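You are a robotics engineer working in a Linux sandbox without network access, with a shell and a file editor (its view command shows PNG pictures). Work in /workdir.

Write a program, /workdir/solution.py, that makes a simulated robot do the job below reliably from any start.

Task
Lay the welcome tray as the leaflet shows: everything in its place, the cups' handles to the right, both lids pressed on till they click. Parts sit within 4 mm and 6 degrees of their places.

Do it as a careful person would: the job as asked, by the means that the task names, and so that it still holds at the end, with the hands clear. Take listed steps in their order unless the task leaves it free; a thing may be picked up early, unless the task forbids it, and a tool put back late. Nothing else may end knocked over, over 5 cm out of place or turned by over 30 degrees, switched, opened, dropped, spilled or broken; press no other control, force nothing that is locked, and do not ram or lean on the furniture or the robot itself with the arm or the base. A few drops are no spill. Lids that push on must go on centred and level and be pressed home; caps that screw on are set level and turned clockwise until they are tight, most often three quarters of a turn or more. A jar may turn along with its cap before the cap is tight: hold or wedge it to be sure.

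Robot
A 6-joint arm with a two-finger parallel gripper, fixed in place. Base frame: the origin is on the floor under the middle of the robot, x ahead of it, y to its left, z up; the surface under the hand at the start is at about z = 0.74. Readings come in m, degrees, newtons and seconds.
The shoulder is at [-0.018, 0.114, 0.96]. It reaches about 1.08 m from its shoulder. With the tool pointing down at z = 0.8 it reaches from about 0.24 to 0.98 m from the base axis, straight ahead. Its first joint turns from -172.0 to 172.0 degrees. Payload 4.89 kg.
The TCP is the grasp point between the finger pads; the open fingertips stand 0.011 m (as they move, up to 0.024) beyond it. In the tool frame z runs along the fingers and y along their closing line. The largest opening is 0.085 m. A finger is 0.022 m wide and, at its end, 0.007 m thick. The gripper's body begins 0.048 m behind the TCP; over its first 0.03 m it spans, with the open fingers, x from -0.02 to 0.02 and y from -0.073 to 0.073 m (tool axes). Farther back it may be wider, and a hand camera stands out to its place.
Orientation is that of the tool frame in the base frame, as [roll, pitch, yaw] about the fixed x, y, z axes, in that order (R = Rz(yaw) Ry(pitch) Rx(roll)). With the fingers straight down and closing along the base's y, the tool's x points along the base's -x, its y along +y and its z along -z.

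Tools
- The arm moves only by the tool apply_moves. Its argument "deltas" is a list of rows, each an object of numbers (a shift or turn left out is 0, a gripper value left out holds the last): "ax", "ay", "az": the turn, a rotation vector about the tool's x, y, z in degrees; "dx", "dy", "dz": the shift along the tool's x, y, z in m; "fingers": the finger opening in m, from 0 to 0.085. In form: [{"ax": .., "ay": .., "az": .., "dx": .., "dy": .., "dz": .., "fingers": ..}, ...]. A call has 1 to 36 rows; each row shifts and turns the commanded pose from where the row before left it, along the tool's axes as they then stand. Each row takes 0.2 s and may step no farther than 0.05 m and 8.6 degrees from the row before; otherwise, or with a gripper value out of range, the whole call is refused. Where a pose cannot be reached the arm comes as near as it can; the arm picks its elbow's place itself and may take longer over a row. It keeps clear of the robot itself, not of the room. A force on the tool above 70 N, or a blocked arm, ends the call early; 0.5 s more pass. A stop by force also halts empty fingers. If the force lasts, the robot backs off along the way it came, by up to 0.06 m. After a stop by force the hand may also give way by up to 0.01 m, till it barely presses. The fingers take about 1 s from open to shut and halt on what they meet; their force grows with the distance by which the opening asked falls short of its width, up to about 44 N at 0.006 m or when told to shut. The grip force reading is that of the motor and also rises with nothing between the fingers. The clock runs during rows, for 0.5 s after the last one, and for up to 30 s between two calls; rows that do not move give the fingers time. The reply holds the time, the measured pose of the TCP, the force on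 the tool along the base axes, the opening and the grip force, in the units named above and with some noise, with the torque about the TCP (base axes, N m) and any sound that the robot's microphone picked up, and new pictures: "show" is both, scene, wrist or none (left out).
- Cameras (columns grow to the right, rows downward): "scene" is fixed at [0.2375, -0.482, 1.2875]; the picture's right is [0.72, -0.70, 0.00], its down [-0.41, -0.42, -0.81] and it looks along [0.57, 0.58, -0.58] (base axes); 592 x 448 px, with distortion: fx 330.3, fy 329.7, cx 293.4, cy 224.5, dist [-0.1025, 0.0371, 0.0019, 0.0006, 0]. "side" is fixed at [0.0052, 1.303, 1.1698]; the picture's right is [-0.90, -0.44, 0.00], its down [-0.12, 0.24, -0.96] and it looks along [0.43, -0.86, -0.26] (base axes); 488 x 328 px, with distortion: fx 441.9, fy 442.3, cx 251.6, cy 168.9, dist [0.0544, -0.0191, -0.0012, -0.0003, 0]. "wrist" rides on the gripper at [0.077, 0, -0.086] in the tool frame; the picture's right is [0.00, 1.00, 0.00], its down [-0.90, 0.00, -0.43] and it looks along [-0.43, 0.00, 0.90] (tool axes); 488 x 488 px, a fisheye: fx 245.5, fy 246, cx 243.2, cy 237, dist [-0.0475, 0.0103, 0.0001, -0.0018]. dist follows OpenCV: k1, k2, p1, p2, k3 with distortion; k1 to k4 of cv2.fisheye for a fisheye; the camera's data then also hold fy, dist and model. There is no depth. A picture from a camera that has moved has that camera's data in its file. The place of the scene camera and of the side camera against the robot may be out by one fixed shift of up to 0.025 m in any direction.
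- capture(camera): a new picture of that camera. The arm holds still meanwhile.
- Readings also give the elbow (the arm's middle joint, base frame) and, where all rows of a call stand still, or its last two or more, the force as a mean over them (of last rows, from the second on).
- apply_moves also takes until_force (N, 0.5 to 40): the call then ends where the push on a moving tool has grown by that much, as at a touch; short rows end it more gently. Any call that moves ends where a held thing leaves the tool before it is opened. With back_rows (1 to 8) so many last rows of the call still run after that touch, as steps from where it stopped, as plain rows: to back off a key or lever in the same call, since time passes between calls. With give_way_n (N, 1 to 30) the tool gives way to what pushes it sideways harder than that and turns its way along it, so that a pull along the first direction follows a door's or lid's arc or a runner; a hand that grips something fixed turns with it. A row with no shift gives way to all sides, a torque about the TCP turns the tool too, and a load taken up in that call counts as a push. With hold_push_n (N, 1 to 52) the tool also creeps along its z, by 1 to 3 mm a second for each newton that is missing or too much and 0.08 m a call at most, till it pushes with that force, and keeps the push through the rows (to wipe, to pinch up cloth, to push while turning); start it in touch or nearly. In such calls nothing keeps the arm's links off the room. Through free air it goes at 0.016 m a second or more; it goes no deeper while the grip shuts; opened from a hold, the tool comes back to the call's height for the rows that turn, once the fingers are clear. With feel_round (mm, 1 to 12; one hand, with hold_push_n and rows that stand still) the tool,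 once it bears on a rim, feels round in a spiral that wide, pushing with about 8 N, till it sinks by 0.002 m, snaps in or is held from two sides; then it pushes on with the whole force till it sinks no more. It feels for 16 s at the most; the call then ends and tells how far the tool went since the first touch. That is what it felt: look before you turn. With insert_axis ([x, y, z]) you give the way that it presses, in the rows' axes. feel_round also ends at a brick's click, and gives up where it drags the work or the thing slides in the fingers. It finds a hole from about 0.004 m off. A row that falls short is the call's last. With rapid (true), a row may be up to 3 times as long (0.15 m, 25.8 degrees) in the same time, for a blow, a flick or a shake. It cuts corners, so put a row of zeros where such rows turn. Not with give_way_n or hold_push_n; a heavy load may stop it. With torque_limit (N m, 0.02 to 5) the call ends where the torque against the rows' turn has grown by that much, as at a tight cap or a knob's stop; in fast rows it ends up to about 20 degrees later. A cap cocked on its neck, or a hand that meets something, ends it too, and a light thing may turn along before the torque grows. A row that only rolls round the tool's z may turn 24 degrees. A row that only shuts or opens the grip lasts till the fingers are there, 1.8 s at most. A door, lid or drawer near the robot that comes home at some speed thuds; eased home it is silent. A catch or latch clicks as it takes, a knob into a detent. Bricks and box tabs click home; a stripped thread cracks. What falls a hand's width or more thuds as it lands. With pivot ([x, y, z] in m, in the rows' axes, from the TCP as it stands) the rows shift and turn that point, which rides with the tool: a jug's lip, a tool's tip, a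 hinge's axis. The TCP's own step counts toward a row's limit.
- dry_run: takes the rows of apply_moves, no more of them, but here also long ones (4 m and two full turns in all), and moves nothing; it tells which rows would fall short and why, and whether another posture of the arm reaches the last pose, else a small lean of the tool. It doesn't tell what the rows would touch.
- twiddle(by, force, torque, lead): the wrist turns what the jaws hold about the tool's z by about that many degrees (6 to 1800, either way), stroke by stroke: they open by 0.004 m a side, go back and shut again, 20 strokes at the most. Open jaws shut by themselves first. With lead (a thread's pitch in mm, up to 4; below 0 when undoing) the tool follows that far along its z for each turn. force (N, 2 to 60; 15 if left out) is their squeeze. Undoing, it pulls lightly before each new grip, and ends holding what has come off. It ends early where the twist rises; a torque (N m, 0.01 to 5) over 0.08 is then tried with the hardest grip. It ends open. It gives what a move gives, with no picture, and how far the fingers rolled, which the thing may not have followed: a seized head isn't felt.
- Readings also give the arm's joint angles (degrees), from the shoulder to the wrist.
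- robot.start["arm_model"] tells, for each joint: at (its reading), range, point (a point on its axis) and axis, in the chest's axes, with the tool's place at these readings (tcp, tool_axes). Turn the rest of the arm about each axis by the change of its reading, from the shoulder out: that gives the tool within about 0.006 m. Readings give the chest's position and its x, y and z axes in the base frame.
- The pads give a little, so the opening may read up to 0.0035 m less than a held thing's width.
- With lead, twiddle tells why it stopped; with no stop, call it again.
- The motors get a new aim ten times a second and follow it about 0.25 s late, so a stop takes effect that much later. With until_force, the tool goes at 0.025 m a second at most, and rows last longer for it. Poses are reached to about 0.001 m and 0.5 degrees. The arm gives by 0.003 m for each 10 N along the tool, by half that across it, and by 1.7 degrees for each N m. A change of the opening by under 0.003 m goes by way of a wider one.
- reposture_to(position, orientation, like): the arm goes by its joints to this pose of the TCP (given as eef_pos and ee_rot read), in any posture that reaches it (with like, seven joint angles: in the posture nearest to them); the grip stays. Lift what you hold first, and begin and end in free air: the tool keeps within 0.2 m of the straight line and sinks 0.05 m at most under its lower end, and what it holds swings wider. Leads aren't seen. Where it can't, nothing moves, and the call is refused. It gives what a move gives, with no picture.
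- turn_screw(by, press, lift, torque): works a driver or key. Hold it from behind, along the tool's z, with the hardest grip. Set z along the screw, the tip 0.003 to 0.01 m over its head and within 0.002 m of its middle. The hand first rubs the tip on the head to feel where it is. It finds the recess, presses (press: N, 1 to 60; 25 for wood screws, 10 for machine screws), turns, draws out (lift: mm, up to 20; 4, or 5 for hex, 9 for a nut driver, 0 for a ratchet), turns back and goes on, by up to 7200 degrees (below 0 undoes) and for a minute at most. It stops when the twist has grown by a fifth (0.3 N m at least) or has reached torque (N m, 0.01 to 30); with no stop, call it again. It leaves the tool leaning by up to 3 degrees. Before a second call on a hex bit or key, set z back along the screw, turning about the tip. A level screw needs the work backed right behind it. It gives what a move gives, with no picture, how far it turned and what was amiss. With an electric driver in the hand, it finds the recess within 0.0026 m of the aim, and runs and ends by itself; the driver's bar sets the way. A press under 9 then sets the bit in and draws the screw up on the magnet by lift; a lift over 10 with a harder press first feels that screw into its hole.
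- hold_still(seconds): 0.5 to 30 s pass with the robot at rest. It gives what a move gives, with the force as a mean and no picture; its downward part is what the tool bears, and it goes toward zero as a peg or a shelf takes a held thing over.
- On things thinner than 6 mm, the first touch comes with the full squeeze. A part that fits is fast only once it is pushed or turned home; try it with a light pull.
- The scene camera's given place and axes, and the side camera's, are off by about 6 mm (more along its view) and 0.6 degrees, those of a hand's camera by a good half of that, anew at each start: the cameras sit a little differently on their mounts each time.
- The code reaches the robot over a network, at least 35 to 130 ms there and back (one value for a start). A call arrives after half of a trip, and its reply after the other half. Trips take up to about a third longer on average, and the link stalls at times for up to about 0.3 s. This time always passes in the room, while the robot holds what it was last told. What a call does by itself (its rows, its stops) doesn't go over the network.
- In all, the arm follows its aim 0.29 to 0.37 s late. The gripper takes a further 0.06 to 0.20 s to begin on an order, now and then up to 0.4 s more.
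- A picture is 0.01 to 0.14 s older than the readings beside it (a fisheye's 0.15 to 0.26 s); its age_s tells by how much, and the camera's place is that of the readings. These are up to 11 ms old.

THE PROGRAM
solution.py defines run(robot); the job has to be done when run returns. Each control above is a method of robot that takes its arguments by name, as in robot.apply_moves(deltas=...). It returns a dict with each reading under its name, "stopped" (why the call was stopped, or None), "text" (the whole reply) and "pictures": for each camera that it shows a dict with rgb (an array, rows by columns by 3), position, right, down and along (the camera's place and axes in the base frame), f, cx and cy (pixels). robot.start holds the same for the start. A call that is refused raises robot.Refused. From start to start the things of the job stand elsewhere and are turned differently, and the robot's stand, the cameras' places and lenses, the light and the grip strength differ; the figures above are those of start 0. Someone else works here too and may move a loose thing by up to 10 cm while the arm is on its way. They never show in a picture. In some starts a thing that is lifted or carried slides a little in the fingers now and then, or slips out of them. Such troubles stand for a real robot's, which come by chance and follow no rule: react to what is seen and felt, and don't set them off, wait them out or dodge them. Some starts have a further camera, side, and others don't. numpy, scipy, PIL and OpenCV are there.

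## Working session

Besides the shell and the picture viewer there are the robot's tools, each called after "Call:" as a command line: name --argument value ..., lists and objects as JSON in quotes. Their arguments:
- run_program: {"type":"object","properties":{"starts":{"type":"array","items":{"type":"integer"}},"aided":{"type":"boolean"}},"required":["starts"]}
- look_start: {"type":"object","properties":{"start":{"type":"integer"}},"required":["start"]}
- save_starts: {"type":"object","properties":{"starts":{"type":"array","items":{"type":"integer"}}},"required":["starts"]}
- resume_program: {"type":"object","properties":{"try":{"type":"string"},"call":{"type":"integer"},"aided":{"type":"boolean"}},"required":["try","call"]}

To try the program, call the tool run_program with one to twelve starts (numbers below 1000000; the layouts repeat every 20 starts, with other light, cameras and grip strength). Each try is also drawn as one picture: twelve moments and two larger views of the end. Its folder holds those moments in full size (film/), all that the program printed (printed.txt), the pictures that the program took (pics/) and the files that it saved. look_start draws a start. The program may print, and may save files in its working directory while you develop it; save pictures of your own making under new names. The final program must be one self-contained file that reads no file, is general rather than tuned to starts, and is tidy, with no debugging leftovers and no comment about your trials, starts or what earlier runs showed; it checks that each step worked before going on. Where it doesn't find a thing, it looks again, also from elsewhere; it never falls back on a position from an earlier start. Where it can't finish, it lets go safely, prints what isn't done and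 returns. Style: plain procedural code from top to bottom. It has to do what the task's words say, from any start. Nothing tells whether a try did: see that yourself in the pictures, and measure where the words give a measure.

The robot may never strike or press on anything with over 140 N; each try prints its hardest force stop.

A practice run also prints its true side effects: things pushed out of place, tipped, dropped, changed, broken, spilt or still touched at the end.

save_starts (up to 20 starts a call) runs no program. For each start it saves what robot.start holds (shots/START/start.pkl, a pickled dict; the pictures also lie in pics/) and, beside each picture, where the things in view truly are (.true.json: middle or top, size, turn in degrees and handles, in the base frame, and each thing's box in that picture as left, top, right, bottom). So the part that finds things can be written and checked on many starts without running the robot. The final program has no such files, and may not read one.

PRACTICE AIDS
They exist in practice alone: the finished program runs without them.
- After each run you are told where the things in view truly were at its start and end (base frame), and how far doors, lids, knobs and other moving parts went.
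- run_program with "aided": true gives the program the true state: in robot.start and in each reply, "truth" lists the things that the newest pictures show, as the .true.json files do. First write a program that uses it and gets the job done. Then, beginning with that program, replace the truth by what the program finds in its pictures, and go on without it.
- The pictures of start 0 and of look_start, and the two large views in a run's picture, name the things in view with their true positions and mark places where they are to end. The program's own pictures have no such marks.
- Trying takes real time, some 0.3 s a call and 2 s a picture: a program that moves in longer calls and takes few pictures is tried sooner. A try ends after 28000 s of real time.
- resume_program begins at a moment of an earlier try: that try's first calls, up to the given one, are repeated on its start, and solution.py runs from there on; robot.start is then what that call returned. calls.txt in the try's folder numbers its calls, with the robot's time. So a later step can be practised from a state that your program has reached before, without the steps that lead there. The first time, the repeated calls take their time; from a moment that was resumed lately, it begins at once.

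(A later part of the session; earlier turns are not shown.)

```bash
cd /workdir && cat src/d_find.py src/e_arm.py
```

```text
# ---------------------------------------------------------------- finding things

CERTAIN, LIKELY, PRESENT, TRAY_SEEN, ABSENT = 0.66, 0.53, 0.45, 0.4, 0.3


def middle_of(thing):
    return apply(thing["pose"], thing["shape"]["mark"][1])


def centre_of(thing):
    return apply(thing["pose"], thing["shape"]["hull"].mean(0))


def best_views(views, point, count):
    """The views that show the point largest."""
    shown = [view for view in views if in_sight(view, point[None], [])[0]]
    return sorted(shown, key=lambda view: np.linalg.norm(view["eye"] - point))[:count]


def skin_in_view(thing, eye):
    """The thing's points that face the eye, by colour; the colours of its top count only from well above."""
    from_above = unit(apply(inverse(thing["pose"]), eye))[2] > 0.4
    skin = {colour: apply(thing["pose"], points) for colour, points in thing["shape"]["skin"].items()
            if from_above or colour not in ("blue", "glaze")}
    return {colour: points[~hidden(solids_of([thing], "hides"), points, eye)] for colour, points in skin.items()}


def likeness(thing, views, things, shifts=np.zeros((1, 3)), most=500):
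    """How well the views show the thing's edges and colours, from 0 to 1, for each shift of it."""
    edge_sum, edge_count, skin_sum, skin_count = 0.0, 3.0, {}, {}
    for view in views:
        others = blockers(thing, things, view)
        edges, pixels, slopes, normals = edges_in_view(thing, view, others, most)
        if len(edges):
            grain = sample(view["grain"], pixels + np.tensordot(shifts, slopes, (1, 1))).reshape(len(shifts), -1)
            edge_sum += grain @ (doubled(normals) * edges[:, 6:7]).ravel()
            edge_count += edges[:, 6].sum()
        for colour, points in skin_in_view(thing, view["eye"]).items():
            points = points[in_sight(view, points, others)]
            if len(points):
                pixels, slopes = pixel_slopes(view, points[::2 * len(points) // most + 1])
                fits = sample(colour_map(view, colour), pixels + np.tensordot(shifts, slopes, (1, 1)))
                skin_sum[colour] = skin_sum.get(colour, 0) + fits.sum(1)
                skin_count[colour] = skin_count.get(colour, 0.5) + len(pixels)
    skins = [skin_sum[colour] / skin_count[colour] for colour in skin_sum] or [np.zeros(len(shifts))]
    return np.sqrt(np.maximum(edge_sum / edge_count + 0.05, 0) / 1.05 * np.prod(skins, axis=0) ** (1 / len(skins)))


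def likely_spots(colour, height, size, views, middle, span):
    """Where, at that height, the colour and edges come together; the best first."""
    steps = np.arange(-span, span, 0.004)
    spots = np.stack(np.meshgrid(middle[0] + steps, middle[1] + steps, [height]), -1)[:, :, 0]
    total, weight = 0.0, 0.5
    for view in views:
        pixels = project(view, spots)
        seen = sample(view["free"], pixels) * (0.4 / np.linalg.norm(spots - view["eye"], axis=2)) ** 4
        total, weight = total + seen * sample(colour_map(view, colour) * view["busy"], pixels), weight + seen
    likely = cv2.GaussianBlur(total / weight, (0, 0), size / 0.004)
    peaks = (likely == cv2.dilate(likely, np.ones((5, 5)))) & (likely > 0.04)
    return spots[peaks][np.argsort(-likely[peaks])]


def sweep(kind, spot, views, things):
    """The upright thing, turned and shifted to where it best explains the views round the spot."""
    shape = SHAPES[kind]
    mark = shape["mark"][1] * [1, 1, 0]
    size = np.linalg.norm((shape["hull"] - mark)[:, :2], axis=1).max()
    step, span = np.clip(size / 30, 0.002, 0.005), np.clip(2 * shape["mark"][2], 0.02, 0.07)
    shifts = np.stack(np.meshgrid(*[np.arange(-span, span + step / 2, step)] * 2, [0]), -1).reshape(-1, 3)
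    best = -1, None
    for yaw in np.arange(0, max(shape["period"], 1), np.clip(np.degrees(0.006 / size), 4, 12)):
        thing = new_thing(kind, shift(*spot[:2], TABLE) @ turn(Z, yaw) @ shift(*-mark))
        scores = likeness(thing, views, things, shifts, most=70)
        if scores.max() > best[0]:
            best = scores.max(), shift(*shifts[scores.argmax()]) @ thing["pose"]
    return new_thing(kind, best[1])


def overlaps(thing, things):
    """Whether the thing takes up room that another one has."""
    return np.mean(distance_to(solids_of(things), apply(thing["pose"], thing["shape"]["hull"])) < -0.002) > 0.04


def search(kind, views, things, middle, span):
    """The upright thing of that kind that the views show best round the middle, besides the known things."""
    colour, mark, size = SHAPES[kind]["mark"]
    spots = likely_spots(colour, TABLE + mark[2], size, views, middle, span)
    best = dict(likeness=0.0)
    for spot in spots[distance_to(solids_of(things), spots) > 0.002][:8 if SHAPES[kind]["period"] else 60]:
        near = best_views(views, spot, 3)
        if near and best["likeness"] < CERTAIN:
            thing = sweep(kind, spot, near, things)
            fit_on_table(thing, near, things)
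            thing["likeness"] = likeness(thing, near, things)[0]
            if thing["likeness"] > best["likeness"] and not overlaps(thing, things):
                best = thing
    return best


# ---------------------------------------------------------------- finding a thing that has fallen

CELL, LAYER, LAYERS, SPAN = 0.003, 0.004, 8, 0.13


def fuse(views, colours, things, middle, count):
    """Level edges and colours as all the views see them in cells over the table, the known things left out."""
    steps = (np.arange(2 * count) - count + 0.5) * CELL / 2
    layers, solids = [], solids_of(things)
    for height in TABLE + LAYER * np.arange(32):
        cells = np.stack(np.meshgrid(middle[0] + steps, middle[1] + steps, [height]), -1)[:, :, 0]
        total, weight = 0.0, 0.5
        for view in views:
            pixels = project(view, cells)
            seen = sample(view["free"], pixels)[..., None]
            maps = [grain_of(sample(view["tones"], pixels))] + [sample(colour_map(view, c), pixels) for c in colours]
            total, weight = total + seen * np.dstack(maps), weight + seen
        layer = cv2.resize(total / weight, (count, count), interpolation=cv2.INTER_AREA)
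        level = [solid for solid in solids if abs(solid[1][2, 3] - height) < np.abs(solid[1][2, :3]) @ solid[2] + LAYER]
        taken = distance_to(level, cells[::2, ::2].reshape(-1, 3)) < 0.0015
        layers.append(layer * ~taken.reshape(count, count, 1))
    return np.ascontiguousarray(np.moveaxis(layers, 3, 0))


def match(thing, volume, rim):
    """How well the thing, as seen from above, fits the cells at each shift: up, along y and along x."""
    eye, count = shift(*thing["pose"][:2, 3], TABLE + 0.5)[:3, 3], volume.shape[2] - 2 * rim

    def add_up(channel, points, weights):
        total = np.zeros((LAYERS, count, count), np.float32)
        cells = np.round(np.maximum((points - [0, 0, TABLE]) / [CELL, CELL, LAYER] + [rim, rim, 0], 0)).astype(int)
        for (x, y, z), weight in zip(cells, weights.astype(np.float32)):
            total += weight * volume[channel, z:z + LAYERS, y:y + count, x:x + count]
        return total

    edges = outline(thing, eye)
    edges = edges[::len(edges) // 50 + 1]
    weights = -doubled(edges[:, 3:5]) * edges[:, 6:7]
    weights /= np.linalg.norm(weights, axis=1).sum()
    score = np.maximum(add_up(0, edges[:, :3], weights[:, 0]) + add_up(1, edges[:, :3], weights[:, 1]), 0)
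    skin = {colour: points[::len(points) // 16 + 1] for colour, points in skin_in_view(thing, eye).items() if len(points)}
    for colour, points in skin.items():
        channel = 2 + list(thing["shape"]["skin"]).index(colour)
        score *= add_up(channel, points, np.ones(len(points)) / len(points)) ** (1 / len(skin))
    return score


def on_table(thing, pose):
    """The pose moved up or down till the thing touches the table."""
    return shift(z=TABLE - apply(pose, thing["shape"]["hull"])[:, 2].min()) @ pose


def guesses(thing, views, things, middle):
    """For each way of coming to rest, the poses round the middle that match the views best."""
    shape, poses = thing["shape"], []
    jogs = np.stack(np.meshgrid(*[[-0.002, 0, 0.002]] * 3), -1).reshape(-1, 3)
    size = np.linalg.norm(shape["hull"] - shape["hull"].mean(0), axis=1).max()
    rim, half = int(size / CELL) + 2, int(SPAN / CELL)
    volume = fuse(views, shape["skin"], things, middle, 2 * (half + rim) + 1)
    for rest in [np.eye(4)] + shape["falls"]:
        peaks = []
        for yaw in np.arange(0, max(shape["period"], 1) if rest[2, 2] > 0.99 else 360, min(12, np.degrees(0.006 / size))):
            pose = on_table(thing, turn(Z, yaw) @ rest @ shift(*-shape["hull"].mean(0)))
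            scores = match(dict(thing, pose=pose), volume, rim)
            z, y, x = np.unravel_index(scores.argmax(), scores.shape)
            pose = shift(*middle + CELL * np.array([x - half, y - half]), LAYER * z) @ pose
            scores = likeness(dict(thing, pose=pose), views, things, jogs, most=70)
            peaks.append((scores.max(), shift(*jogs[scores.argmax()]) @ pose))
        poses += [pose for _, pose in sorted(peaks, key=lambda peak: -peak[0])[:3]]
    return poses


def share_in_sight(view, thing, things):
    """The share of the thing's near side that the view should show."""
    points = apply(thing["pose"], thing["shape"]["hull"])
    points = points[~hidden(solids_of([thing]), points, view["eye"])]
    return in_sight(view, points, blockers(thing, things, view)).sum() / max(1, len(points))


def settled(thing, pose, views, things, tilt=10):
    """The thing fitted from the pose; it counts for less if it floats, sinks in, hardly shows or is another one."""
    thing = dict(thing, pose=pose)
    fit(thing, views, things, spread_of(0.01, 0.01, 0.01, tilt, tilt, 10), shift(*centre_of(thing)), (6, 4, 3, 2, 1.5))
    gap = distance_to(solids_of(things) + [TABLE_TOP], apply(thing["pose"], thing["shape"]["hull"])).min()
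    shown = sum(share_in_sight(view, thing, things) for view in views)
    if any(other["kind"] == thing["kind"] and np.linalg.norm(centre_of(other) - centre_of(thing)) < 0.007 for other in things):
        shown = 0
    thing["likeness"] = likeness(thing, views, things)[0] * min(1, shown / 1.2) - 15 * np.clip(abs(gap) - 0.003, 0, 0.02)
    return thing


def most_like(candidates):
    return max(candidates, key=lambda thing: thing["likeness"])


def bowl_opens_up(spoon, views, things):
    """What a hollow bowl mirrors seems to float over it; what its back mirrors seems to lie under it."""
    patch = np.vstack([ring(0, 0.04, 0.0045, radius, 0.001, stretch=1.4)[:, :3] for radius in np.arange(1, 12) / 1000])
    patch, agreement = apply(spoon["pose"], patch), {}
    views = [view for view in views if in_sight(view, patch, solids_of(things)).mean() > 0.7]
    for height in np.r_[-12:-1, 2:13] / 1000 if len(views) > 1 else []:
        shades = np.array([sample(view["tones"], project(view, patch[None] + height * Z))[0, :, 0] for view in views])
        agreement[height] = np.linalg.norm(unit(shades - shades.mean(1, keepdims=True)).sum(0))
    return max(agreement, key=agreement.get, default=1) > 0


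def search_fallen(thing, views, things, middle):
    """The thing in whatever pose the views show it best round the middle."""
    things = [other for other in things if np.linalg.norm(other["pose"][:2, 3] - middle) < 0.4]
    poses = [thing["pose"], thing["home"]] + guesses(thing, views, things, middle)
    best = most_like(settled(thing, pose, views, things) for pose in poses)
    for _ in range(2):
        pivot = shift(*centre_of(best))
        jogs = [turn(axis, sign * 10) for axis in (X, Y) for sign in (-1, 1)] + [shift(z=-0.006), shift(z=0.006)]
        poses = [pivot @ jog @ inverse(pivot) @ best["pose"] for jog in jogs]
        poses += [best["pose"] @ turn(Z, angle) for angle in range(20, 360, 20) if thing["kind"] == "cup"]
        best = most_like([best] + [settled(thing, pose, views, things) for pose in poses])
    if thing["kind"] == "spoon" and abs(best["pose"][2, 2]) > 0.4:
        if bowl_opens_up(best, views, things) != (best["pose"][2, 2] > 0):
            best["pose"] = best["pose"] @ shift(z=0.009) @ turn(Y, 180)
    best["pose"] = nearest_twin(best, thing["home"])
    return squared_up(best, views, things) if tilt_of(best["pose"]) < 20 else best


def squared_up(thing, views, things):
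    """The nearly upright thing set quite upright, and on the table if close to it, unless the views gainsay that."""
    pivot, up = shift(*centre_of(thing)), thing["pose"][:3, 2]
    pose = pivot @ turn(unit(np.cross(up, Z)), angle_between(up, Z)) @ inverse(pivot) @ thing["pose"]
    upright = settled(thing, pose, views, things, tilt=0)
    if abs(upright["pose"][2, 3] - TABLE) < 0.002:
        upright["pose"] = on_table(upright, upright["pose"])
    return upright if upright["likeness"] > thing["likeness"] - 0.04 else thing


# ---------------------------------------------------------------- the arm

SHOULDER = np.array([0.06, 0.0, 0.96])
WIDE = 0.085
ROW_KEYS = ("dx", "dy", "dz", "ax", "ay", "az")


class Setback(Exception):
    """A step did not go as it should."""


def raised(pose, height):
    return shift(z=height) @ pose


def wrist_of(position, axis):
    """The wrist's centre, and the sideways and inward directions of the arm there."""
    centre = position - 0.242 * axis
    out = centre - SHOULDER
    swing = np.arctan2(out[1], out[0]) - np.arcsin(min(1.0, 0.1333 / np.hypot(out[0], out[1])))
    side = np.array([-np.sin(swing), np.cos(swing), 0.0])
    return centre, side, unit(np.cross(side, axis))


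def roll_of(pose):
    """The angle of the last joint."""
    inward = wrist_of(pose[:3, 3], pose[:3, 2])[2]
    return np.degrees(np.arctan2(-inward @ pose[:3, 1], inward @ pose[:3, 0]))


def reachable(pose, slack=0.0):
    centre, side, inward = wrist_of(pose[:3, 3], pose[:3, 2])
    stretch = np.linalg.norm(centre + 0.0997 * inward - 0.1333 * side - SHOULDER)
    return (0.16 - slack < stretch < 0.797 + slack and np.hypot(*(centre - SHOULDER)[:2]) > 0.21 - slack
            and abs(roll_of(pose)) < 160 + 1000 * slack)


def pose_between(a, b, share):
    """A pose on the straight way from a to b, on which the last joint keeps within its range."""
    position, axis = a[:3, 3] + share * (b - a)[:3, 3], unit(a[:3, 2] + share * (b - a)[:3, 2])
    inward = wrist_of(position, axis)[2]
    pose = shift(*position)
    pose[:3, :3] = np.c_[inward, np.cross(axis, inward), axis]
    return pose @ turn(Z, (1 - share) * roll_of(a) + share * roll_of(b))


def poses_along(stops, pace):
    """Poses through the stops, at most the pace apart and turned by at most 8 degrees from one to the next."""
    poses = [stops[0]]
    for a, b in zip(stops, stops[1:]):
        count, excess = 0, 2.0
        while excess > 1:
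            count = max(count + 1, int(count * excess))
            leg = [a] + [pose_between(a, b, (k + 1) / count) for k in range(count)]
            steps = np.array([to_twist(inverse(p) @ q) for p, q in zip(leg, leg[1:])])
            excess = max(np.linalg.norm(steps[:, :3], axis=1).max() / pace, np.linalg.norm(steps[:, 3:], axis=1).max() / 0.14)
        poses += leg[1:]
    return poses


def take_reading(job, reply):
    job["reading"] = reply
    job["tool"] = shift(*reply["eef_pos"])
    job["tool"][:3, :3] = Rotation.from_euler("xyz", reply["ee_rot"], degrees=True).as_matrix()
    miss = to_twist(inverse(job["aim"]) @ job["tool"])
    if reply["stopped"] or np.linalg.norm(miss[:3]) > 0.0025 or np.linalg.norm(miss[3:]) > 0.02:
        job["aim"] = job["tool"]
    sounds = " ".join(line for line in reply["text"].splitlines() if line.startswith("heard"))
    job["heard"] = job["heard"] or "snap" in sounds or "click" in sounds
    if job["held"]:
        job["held"]["pose"] = job["tool"] @ job["in hand"]
        if reply["opening"] < job["grip"] - 0.003 or "left the tool" in (reply["stopped"] or ""):
            job["held"]["lost"], job["held"] = True, None
            raise Setback("it slipped out of the fingers")


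def send(job, rows, **options):
    """Run the rows; True if they ran to their end."""
    for first in range(0, len(rows), 36):
        take_reading(job, job["robot"].apply_moves(deltas=rows[first:first + 36], **options))
        if job["reading"]["stopped"]:
            return False
    return True


def move(job, stops, pace=0.04, **options):
    """Take the tool through the stops; True if nothing stopped it.

    Rows count from the commanded pose, the aim. The arm lands a little off it, differently at each place,
    so the aim is only drawn part of the way to the reading, and only after long moves.
    """
    poses = poses_along([job["aim"]] + stops, pace)
    steps = [to_twist(inverse(a) @ b) for a, b in zip(poses, poses[1:])]
    rows = [dict(zip(ROW_KEYS, np.r_[step[:3], np.degrees(step[3:])].tolist())) for step in steps]
    job["aim"] = stops[-1]
    arrived = send(job, rows, **options)
    if np.linalg.norm((poses[-1] - poses[0])[:3, 3]) > 0.01:
        job["aim"] = job["aim"] @ from_twist(0.25 * to_twist(inverse(job["aim"]) @ job["tool"]))
    return arrived


def set_fingers(job, *openings):
    send(job, [row for opening in openings for row in ({"fingers": float(np.clip(opening, 0, WIDE))}, {"dz": 0.0})])


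def look(job):
    """A picture from the hand at rest."""
    send(job, [{"dz": 0.0}] * 2, show="wrist")
    view = make_view(job["reading"]["pictures"]["wrist"], job["tool"], job["reading"]["opening"], job["mount"])
    return view if job["table"] is None else develop(view, job["table"])


# ---------------------------------------------------------------- keeping clear

def all_but(job, things):
    return [thing for thing in job["things"] if not any(thing is other for other in things)]


def obstacles(job, but=()):
    """The solids of the table, of the wall behind the leaflet and of the things."""
    things = all_but(job, but)
    walls = [box(thing["pose"][0, 3] + 0.68, 0, 0, 2, 0.5, 2) for thing in things if thing["kind"] == "leaflet"]
    return solids_of(things) + walls + [TABLE_TOP]


def clearance(poses, balls, solids):
    """The smallest gap between the solids and the wrist or the balls, which ride with the tool, at the poses."""
    centres, radii = [], []
    for pose in poses:
        centre, side, inward = wrist_of(pose[:3, 3], pose[:3, 2])
        centres += [apply(pose, balls[:, :3]), centre + 0.0997 * inward - np.outer([0, 0.07, 0.14], side)]
        radii += [balls[:, 3], np.full(3, 0.06)]
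    centres, radii = np.vstack(centres), np.concatenate(radii)
    low, high = (centres - radii[:, None]).min(0), (centres + radii[:, None]).max(0)
    near = [solid for solid in solids
            if np.linalg.norm(solid[1][:3, 3] - np.clip(solid[1][:3, 3], low, high)) < np.linalg.norm(solid[2]) + 0.03]
    return (distance_to(near, centres) - radii).min()


def loose_things(job):
    return [thing for thing in job["things"] if thing["shape"]["holds"] and not thing["base"] and thing is not job["held"]]


def haunts(job):
    """Drums that cover wherever the loose things may have been moved to unseen."""
    drums = []
    for thing in loose_things(job):
        top = min(apply(thing["pose"], thing["shape"]["hull"])[:, 2].max(), TABLE + 0.09)
        drums.append((True, shift(*thing["pose"][:2, 3], TABLE), np.array([0.15, 0.15, top - TABLE])))
    return drums


def travel(job, goal):
    """Go up, across and down to the goal by the lowest way that keeps clear of everything."""
    start, held = job["aim"], job["held"]
    balls = hand_balls(job["reading"]["opening"])
    if held:
        hull = apply(job["in hand"], held["shape"]["hull"])
        balls = np.vstack([balls, np.c_[hull, np.zeros(len(hull))]])
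    solids = obstacles(job, [held]) + haunts(job)
    lowest = max(min(start[2, 3], goal[2, 3]), 0 if held else TABLE + 0.12)
    ways = [(rise + 0.5 * inward, rise, inward) for rise in np.arange(0, 0.32, 0.01) for inward in (0, 0.1, 0.2, 0.3)]
    for _, rise, inward in sorted(ways):
        ends = [raised(pose, max(0, lowest + rise - pose[2, 3])) for pose in (start, goal)]
        detour = [shift(-inward) @ pose_between(*ends, 0.5)] if inward else []
        across = poses_along(ends[:1] + detour + ends[1:], 0.02)
        if all(reachable(pose, 0.008) for pose in across) and clearance(across, balls, solids) > 0.015:
            for stops in (ends[:1], detour + ends[1:], [goal]):
                if np.abs(stops[-1] - job["tool"]).max() > 0.004 and not move(job, stops, 0.025 if held else 0.04):
                    raise Setback(job["reading"]["stopped"])
            if np.linalg.norm((job["tool"] - goal)[:3, 3]) > 0.006:
                raise Setback("the arm fell short")
            return
    raise Setback("there is no clear way")


def look_at(job, spot, height, yaw=0.0):
    """A picture of the spot on the table from that height, as steeply as the arm's reach and the room allow."""
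    for lean in range(0, 50, 8):
        for facing in (yaw, heading(np.array(spot[:2]) - SHOULDER[:2])):
            eye = shift(*spot[:2], TABLE + height) @ turn(Z, facing) @ shift(-height * np.tan(np.radians(5 + lean)))
            pose = eye @ DOWN @ turn(Y, -lean) @ shift(*-CAMERA[:3, 3])
            if reachable(pose) and clearance([pose], hand_balls(WIDE), obstacles(job)) > 0.02:
                travel(job, pose)
                return [look(job)]
    return []
```

```bash
cd /workdir && cat src/f_survey.py src/g_handle.py
```

```text
# ---------------------------------------------------------------- taking stock

STOCK = (["red pack", "green pack", "yellow pack", "cup", "cup", "coffee canister", "sugar canister"] + 4 * ["milk"]
         + ["rack", "lid", "lid", "divider stand", "spoon stand"])


def find_tray(job):
    """Look along the table till the tray shows; gives the pictures taken."""
    views = []
    for row in ([(0.5, 0.4), (0.5, 0.0), (0.5, -0.4)], [(0.55, -0.75), (0.55, -0.2), (0.55, 0.2), (0.55, 0.75)]):
        for spot in row if job["tool"][1, 3] > 0 else row[::-1]:
            views += look_at(job, spot, 0.39)
        job["table"] = table_colour(views)
        views = [develop(view, job["table"]) for view in views]
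        tray = search("tray", views, [], (0.6, 0.0), 0.8)
        if tray["likeness"] > PRESENT:
            job["things"].append(tray)
            job["tray"] = tray
            return views
    raise Setback("the tray was not found")


def take_stock(job):
    """Find the tray, the camera's true mount and all the things."""
    views = find_tray(job)
    middle, things = job["tray"]["pose"][:2, 3].copy(), job["things"]
    for offset, height, yaw in (((0, 0.1), 0.3, -90), ((-0.04, 0), 0.22, 0), ((0, -0.1), 0.3, 90), ((0.05, 0), 0.39, 0)):
        views += look_at(job, middle + offset, height, yaw)
    job["mount"] = fit_mount(things, views, job["mount"], (7, 5, 3, 2, 1.5))
    leaflet = search("leaflet", views, things, middle + (0.33, 0), 0.25)
    if leaflet["likeness"] > 0.4:
        things.append(leaflet)
    missing = list(STOCK)
    for tour in ([(-0.08, -0.4), (0.18, -0.4), (0.18, 0.42), (-0.08, 0.42)],
                 [(-0.15, 0.55), (0.05, 0.3), (0.3, 0.5), (-0.15, 0), (0.3, -0.5), (0.05, -0.3), (-0.15, -0.55)]):
        for offset in tour if missing else []:
            views += look_at(job, middle + offset, 0.33 if leaflet["likeness"] > 0.4 else 0.39)
        for kind in list(missing):
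            thing = search(kind, views, things, middle, 0.7)
            if thing["likeness"] > LIKELY:
                things.append(thing)
                missing.remove(kind)
    job["mount"] = fit_mount(things, views, job["mount"], (3, 2, 1.5))
    places = [thing["pose"][:2, 3] for thing in things if thing["kind"] != "leaflet"]
    job["area"] = np.min(places, axis=0), np.max(places, axis=0)
    for stand in list(things):
        things += [new_thing(stand["kind"].split()[0], stand["pose"] @ slot) for slot in stand["shape"].get("slots", [])]
    for kind in missing:
        kinds = 2 * kind.split()[:1] if "stand" in kind else [kind]
        things += [new_thing(kind, shift(*middle), lost=True) for kind in kinds]


def table_spots(job, spacing, margin):
    """A grid over the area that the things stood on, widened by the margin."""
    spans = [np.linspace(low - margin, high + margin, int((high - low + 2 * margin) / spacing) + 2)
             for low, high in zip(*job["area"])]
    return np.stack(np.meshgrid(*spans), -1).reshape(-1, 2)


# ---------------------------------------------------------------- keeping track

NUDGES = np.stack(np.meshgrid(np.arange(-20, 21, 2), np.arange(-20, 21, 2), [0]), -1).reshape(-1, 3) / 1000
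SLIDES = np.stack(np.meshgrid(np.arange(-10, 11), [0], np.arange(-4, 17, 2)), -1).reshape(-1, 3) / 1000


def load_of(job, base):
    """The things that have been put on the base, or on those."""
    direct = [thing for thing in job["things"] if thing["base"] is base]
    return direct + [thing for carrier in direct for thing in load_of(job, carrier)]


def put_on(thing, base):
    thing["base"], thing["on base"] = base, inverse(base["pose"]) @ thing["pose"]


def carry_along(job, base):
    """Let the load follow the base."""
    for thing in load_of(job, base):
        thing["pose"] = thing["base"]["pose"] @ thing["on base"]


def shows(view, thing, things):
    """Whether the view should show most of the thing from near by."""
    return np.linalg.norm(middle_of(thing) - view["eye"]) < 0.35 and share_in_sight(view, thing, things) > 0.6


def locate(job, thing, view):
    """Fit the thing to the view where it was, or near by if it shows clearly better there; gives the likeness."""
    things, before, tries = job["things"], thing["pose"], []
    scores = likeness(thing, [view], things, NUDGES)
    for nudge, cost in ((np.zeros(3), 0), (NUDGES[np.argmax(scores - 3 * np.linalg.norm(NUDGES, axis=1))], 0.06)):
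        thing["pose"] = shift(*nudge) @ before
        fit_on_table(thing, [view], things)
        tries.append((likeness(thing, [view], things)[0] - cost, thing["pose"]))
    score, thing["pose"] = max(tries, key=lambda pair: pair[0])
    if score < PRESENT:
        score, thing["pose"] = scores[len(NUDGES) // 2], before
    return score


def look_round(job, spot, height):
    """Pictures of the spot from four sides."""
    return [view for offset in ((0, 0.12), (-0.06, 0), (0, -0.12), (0.09, 0))
            for view in look_at(job, spot + offset, height)]


def find_again(job, thing):
    """Search ever wider round where the thing last was; it stays lost if it shows nowhere."""
    others = [other for other in all_but(job, [thing] + load_of(job, thing)) if not other["lost"]]
    last, best = centre_of(thing)[:2], dict(likeness=0.0)
    spots = sorted(table_spots(job, 0.2, 0.08), key=lambda spot: np.linalg.norm(spot - last))
    thing["lost"] = True
    set_fingers(job, WIDE)
    for count, spot in enumerate([last] + [spot for spot in spots if np.linalg.norm(spot - last) > 0.07]):
        found = search_fallen(thing, look_round(job, spot, 0.225), others, spot)
        if found["likeness"] > PRESENT and np.linalg.norm(centre_of(found)[:2] - spot) > 0.06:
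            spot = centre_of(found)[:2]
            found = search_fallen(found, look_round(job, spot, 0.225), others, spot)
        best = most_like([best, found])
        if best["likeness"] > max(LIKELY, CERTAIN - 0.025 * (count + 1)):
            thing.update(pose=best["pose"], home=best["pose"], lost=False)
            carry_along(job, thing)
            return
    thing["searches"] += 1


def review(job, view):
    """Bring the places of the loose things up to date; True if one had to be searched for."""
    things = job["things"]
    doubtful = [thing for thing in loose_things(job)
                if not thing["lost"] and shows(view, thing, things) and likeness(thing, [view], things)[0] < PRESENT]
    missed = [thing for thing in doubtful if locate(job, thing, view) < ABSENT]
    for thing in missed:
        thing["lost"] = True
    for thing in missed:
        find_again(job, thing)
    return bool(missed)


def follow_tray(job, view):
    """Fit the tray and its load to the view; False if it was gone and has been found elsewhere."""
    tray, before = job["tray"], job["tray"]["pose"]
    fit(tray, [view], job["things"], spread_of(0.002, 0.002, about_z=0.5))
    there = likeness(tray, [view], job["things"])[0] > TRAY_SEEN
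    if not there:
        others = all_but(job, [tray] + load_of(job, tray))
        found = search("tray", look_round(job, before[:2, 3], 0.33), others, before[:2, 3], 0.2)
        if found["likeness"] < TRAY_SEEN:
            tray["pose"] = before
            raise Setback("the tray was not found")
        tray["pose"] = found["pose"]
    carry_along(job, tray)
    return there or np.abs(tray["pose"] - before).max() < 0.002


def fit_in_hand(job, view):
    """Find whether and how the held thing has slid between the pads."""
    thing, things, tool = job["held"], job["things"], job["tool"]
    pads, start = tool @ shift(z=fingertip(job["reading"]["opening"]) - 0.006), thing["pose"]
    best, tries = (likeness(thing, [view], things)[0] + 0.03, start), []
    for tilt in range(-36, 37, 3):
        thing["pose"] = pads @ turn(Y, tilt) @ inverse(pads) @ start
        shifts, costs = SLIDES @ tool[:3, :3].T, np.abs(SLIDES) @ [6, 0, 3] + 0.004 * abs(tilt)
        scores = likeness(thing, [view], things, shifts) - costs
        tries.append((scores.max(), tilt, costs[scores.argmax()], shift(*shifts[scores.argmax()]) @ thing["pose"]))
    for _, _, cost, thing["pose"] in sorted(tries)[-3:]:
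        fit(thing, [view], things, spread_of(0.001, 0.0003, 0.002, 0.5, 2, 2), pads, (3, 2, 1.5))
        best = max(best, (likeness(thing, [view], things)[0] - cost, thing["pose"]), key=lambda pair: pair[0])
    thing["pose"], job["in hand"] = best[1], inverse(tool) @ best[1]


# ---------------------------------------------------------------- choosing a grasp

def backed(tool, distance):
    """The tool pose drawn back by the steepest way that is square to the closing line."""
    return shift(*distance * unit(Z - tool[2, 1] * tool[:3, 1])) @ tool


def awkwardness(tool):
    """The cost of a tool pose: it is best pointing down, shutting level and with its last joint in mid range."""
    tilt = tilt_of(tool, -Z)
    return tilt / 16 + (tilt / 53) ** 4 + 5 * abs(tool[2, 1]) + (roll_of(tool) / 180) ** 2


def grasp_room(tool, width, opening, solids, own):
    """The room that the hand has on its way down to the tool pose and while it shuts; -1 if out of reach."""
    way_down = [backed(tool, distance) for distance in (0, 0.012, 0.03, 0.06, 0.1)]
    if not (reachable(tool) and reachable(way_down[-1])):
        return -1.0
    room = clearance([tool], hand_balls(width), solids)
    return room if room < 0 else min(room, clearance(way_down, hand_balls(opening), solids + own))


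def tightness(room):
    return max(0, 0.0045 - room) / 0.002 if room > 0.001 else np.inf


def plan_grasp(job, thing, holds, goals_for):
    """The best of the holds that suits both where the thing is and one of the goals for that grasp, or None."""
    solids, own = obstacles(job, [thing] + load_of(job, thing)), solids_of([thing])
    holds = [(one, thing["pose"] @ one["grasp"]) for one in holds]
    holds = [(one["cost"] + awkwardness(tool) + 2 * sum(one["grasp"] is grasp for grasp in thing["failed"]), one, tool)
             for one, tool in holds if tool[2, 2] < -0.3 and abs(tool[2, 1]) < 0.72]
    best, at_goal = dict(cost=np.inf), {}
    for cost, one, tool in sorted(holds, key=lambda entry: entry[0]):
        if cost >= best["cost"]:
            break
        grasp, width, tool = one["grasp"], one["width"], raised(tool, 0.002 if one["probe"] else 0)
        room, opening = max((grasp_room(tool, width, width + gap, solids, own), width + gap) for gap in (0.009, 0.016))
        cost += tightness(room)
        for goal_cost, goal in goals_for(grasp) if cost < best["cost"] else []:
            if cost + goal_cost >= best["cost"]:
                break
            tool = goal @ grasp
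            total, key = cost + goal_cost + awkwardness(tool), (width, *np.round(tool.ravel(), 4))
            if total < best["cost"] and tool[2, 2] < 0:
                if key not in at_goal:
                    at_goal[key] = grasp_room(tool, width, width + 0.009, solids, solids_of([dict(thing, pose=goal)]))
                if total + tightness(at_goal[key]) < best["cost"]:
                    best = dict(one, cost=total + tightness(at_goal[key]), goal=goal, opening=opening)
    return best if "goal" in best else None


def free_spots(job, thing):
    """A few spots of bare table for the thing, well apart from each other; the best first."""
    spots = np.insert(table_spots(job, 0.02, 0), 2, TABLE, axis=1)
    room = distance_to(solids_of(all_but(job, [thing])), spots) - thing["shape"]["size"] / 2
    reach = np.linalg.norm(spots - SHOULDER, axis=1)
    cost = np.linalg.norm(spots - centre_of(thing), axis=1) / 2 + np.abs(reach - 0.6) - 5 * np.minimum(room, 0.09)
    chosen = []
    for spot in spots[room > 0.025][np.argsort(cost[room > 0.025])]:
        if len(chosen) < 4 and all(np.linalg.norm(spot - other) > 0.08 for other in chosen):
            chosen.append(spot)
    return chosen


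def rests_for(thing, grasp, spots):
    """Cost and pose for each way to set the thing down from the grasp: best upright, else lying or upside down."""
    shape, rests = thing["shape"], []
    centre = shape["hull"].mean(0)
    for lean in LEANS[np.abs(LEANS) < 85]:
        pose = DOWN @ turn(Y, lean) @ inverse(grasp)
        pose = on_table(thing, shift(*-apply(pose, centre)) @ pose)
        tilt, height = tilt_of(pose), apply(pose, centre)[2] - TABLE
        if tilt < shape["rights"] or (abs(tilt - 90 * round(tilt / 90)) < 1 and height < centre[2] + 0.008):
            cost = tilt / 6 if tilt < shape["rights"] else 20 + tilt / 6 + 200 * height
            rests += [(cost + rank / 2, shift(*spot[:2], 0.002) @ turn(Z, yaw) @ pose)
                      for rank, spot in enumerate(spots) for yaw in range(0, 360, 45)]
    return sorted(rests, key=lambda rest: rest[0])


def plan_rest(job, thing, holds):
    spots = free_spots(job, thing)
    return plan_grasp(job, thing, holds, lambda grasp: rests_for(thing, grasp, spots))


# ---------------------------------------------------------------- picking and placing

PECKS = np.array([(0.8, 0, 0), (-0.8, 0, 0), (0, 0.8, 0), (0, -0.8, 0), (1.7, 0, 0), (-1.7, 0, 0)]) / 1000


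def close_look(job, tool, width):
    """A picture of what is at the tool pose: from over it, from beside a thin thing, upright if the pose leans."""
    for view in look_at(job, tool[:2, 3], 0.21) if tilt_of(tool, -Z) > 31 else []:
        return view
    travel(job, raised(tool, max(0.06, TABLE + 0.125 - tool[2, 3])) @ shift(y=0.035 if width < 0.008 else 0))
    return look(job)


def go_down_on(job, tool, plan):
    """Bring the open fingers round the thing; False if they touch something before they are there."""
    if tilt_of(tool, -Z) > 31:
        travel(job, backed(tool, 0.06))
    move(job, [backed(tool, job["tool"][2, 3] - tool[2, 3])], 0.02)
    free = all(move(job, [backed(tool, distance)], 0.01, until_force=5) for distance in (0.006, 0))
    reached = free or np.linalg.norm((job["tool"] - tool)[:3, 3]) < 0.003
    if reached and plan["probe"]:
        advance = fingertip(plan["width"]) - fingertip(plan["opening"])
        move(job, [backed(tool, -0.004 - advance)], 0.001, until_force=3)
        move(job, [job["tool"] @ shift(z=-advance)])
    return reached


def pick(job, thing, plan):
    """Look at the thing closely, go down on it and take it."""
    width, places = plan["width"], [other["pose"] for other in job["things"]]
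    job["grip"] = width
    set_fingers(job, plan["opening"])
    view = close_look(job, thing["pose"] @ plan["grasp"], width)
    thing["lost"] = locate(job, thing, view) < PRESENT
    if thing["lost"] or review(job, view):
        raise Setback("something has been moved")
    if max(np.linalg.norm((other["pose"] - pose)[:3, 3]) for other, pose in zip(job["things"], places)) > 0.005:
        raise Setback("something has shifted")
    tool = thing["pose"] @ plan["grasp"]
    reached = go_down_on(job, tool, plan)
    if reached:
        set_fingers(job, width - (0.0045 if thing["kind"] == "milk" or "pack" in thing["kind"] else 0.008))
    if not reached or not -0.0025 < job["reading"]["opening"] - width < (0.0025 if upright(thing) else 0.005):
        thing["failed"].append(plan["grasp"])
        thing["lost"] = True
        raise Setback("the fingers missed it" if reached else "the hand touched something")
    along_pads = to_twist(inverse(job["tool"]) @ tool) * [1, 0, 1, 0, 1, 0]
    thing["pose"] = job["tool"] @ from_twist(along_pads) @ inverse(plan["grasp"])
    across = shift(*thing["pose"][:3, 3]) @ turn(Z, heading(tool[:3, 1]))
    fit(thing, [look(job)], job["things"], spread_of(0.001, 0.0004, about_z=1 if thing["shape"]["period"] else 0), across)
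    thing["home"], thing["base"] = thing["pose"], None
    job["held"], job["in hand"], job["grip"] = thing, inverse(job["tool"]) @ thing["pose"], job["reading"]["opening"]


def let_go(job):
    """Loosen the grip so that the thing settles, open the fingers a little more and go up."""
    job["held"], width = None, max(job["reading"]["opening"], job["grip"])
    set_fingers(job, width + 0.003, width + 0.009)
    move(job, [backed(job["aim"], max(0.0, TABLE + 0.135 - job["tool"][2, 3]))], 0.02)


def lower(job, seat, depth, leads):
    """Line up over the seat at the leads above its mouth, try the mouth lightly, and go down till the thing bears."""
    legs = [(depth + lead, 0.004, 4) for lead in leads] + [(depth - 0.002, 0.001, 3), (-0.008, 0.004, 5)]
    for height, pace, force in legs:
        if not move(job, [raised(seat, height)], pace, until_force=force):
            break


def press_home(job, seat, depth, clicks):
    """Whether the held thing has sunk into its seat; one that clicks is pressed till it does."""
    above = job["tool"][2, 3] - seat[2, 3]
    if not clicks:
        return above < min(depth / 2, 0.006)
    for force in (20, 35):
        if above < 0.7 * depth and (force == 20 or not job["heard"]):
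            move(job, [raised(job["tool"], -0.016)], 0.002, until_force=force)
    return job["heard"]


def insert(job, seat, depth, clicks, attempt):
    """Lower the held thing into its seat; in later attempts also a little to its sides, and then by feel."""
    job["heard"] = False
    lower(job, seat, depth, (0.015, 0.004))
    home = press_home(job, seat, depth, clicks)
    for peck in PECKS if attempt > 0 else []:
        if not home:
            move(job, [raised(job["tool"], 0.003)], 0.003)
            lower(job, shift(*job["held"]["pose"][:3, :3] @ peck) @ seat, depth, [0.003])
            home = press_home(job, seat, depth, clicks)
    if attempt > 1 and not home:
        down = (-job["tool"][2, :3]).tolist()
        send(job, [{"dz": 0.0}] * 30, hold_push_n=8, feel_round=2 * attempt - 1, insert_axis=down)
        home = press_home(job, seat, depth, clicks)
    return home


def place(job, goal, depth, base=None):
    """Carry the held thing over the goal, lower it by the depth of the fit and let go; gives the tool's pose there."""
    thing, on_base = job["held"], inverse(base["pose"]) @ goal if base else None
    edge_on = thing["kind"] == "divider" and job["grip"] < 0.008
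    for attempt in range(4 if base and not edge_on else 2):
        goal = base["pose"] @ on_base if base else goal
        travel(job, raised(goal @ inverse(job["in hand"]), depth + 0.02))
        view = look(job)
        if base and not follow_tray(job, view):
            continue
        if not edge_on:
            fit_in_hand(job, view)
        if base and base is not job["tray"]:
            fit(base, [view], job["things"], spread_of(0.001, 0.001, about_z=0.5 if base["shape"]["period"] else 0))
            put_on(base, job["tray"])
        seat = (base["pose"] @ on_base if base else goal) @ inverse(job["in hand"])
        if insert(job, seat, depth, bool(base) and thing["kind"] == "lid", attempt if base else 0):
            thing["pose"] = thing["home"] = seat @ job["in hand"]
            carry_along(job, thing)
            let_go(job)
            return seat
        move(job, [raised(job["tool"], 0.008), raised(seat, depth + 0.02)], 0.01)
    raise Setback("it did not go in")


def set_aside(job, thing):
    """Put the thing on bare table, as upright as the hand can turn it in one go; False if there is no way."""
    plan = plan_rest(job, thing, thing["shape"]["holds"])
    if plan:
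        pick(job, thing, plan)
        place(job, plan["goal"], 0.016)
        thing["failed"] = []
        find_again(job, thing)
    return bool(plan)
```

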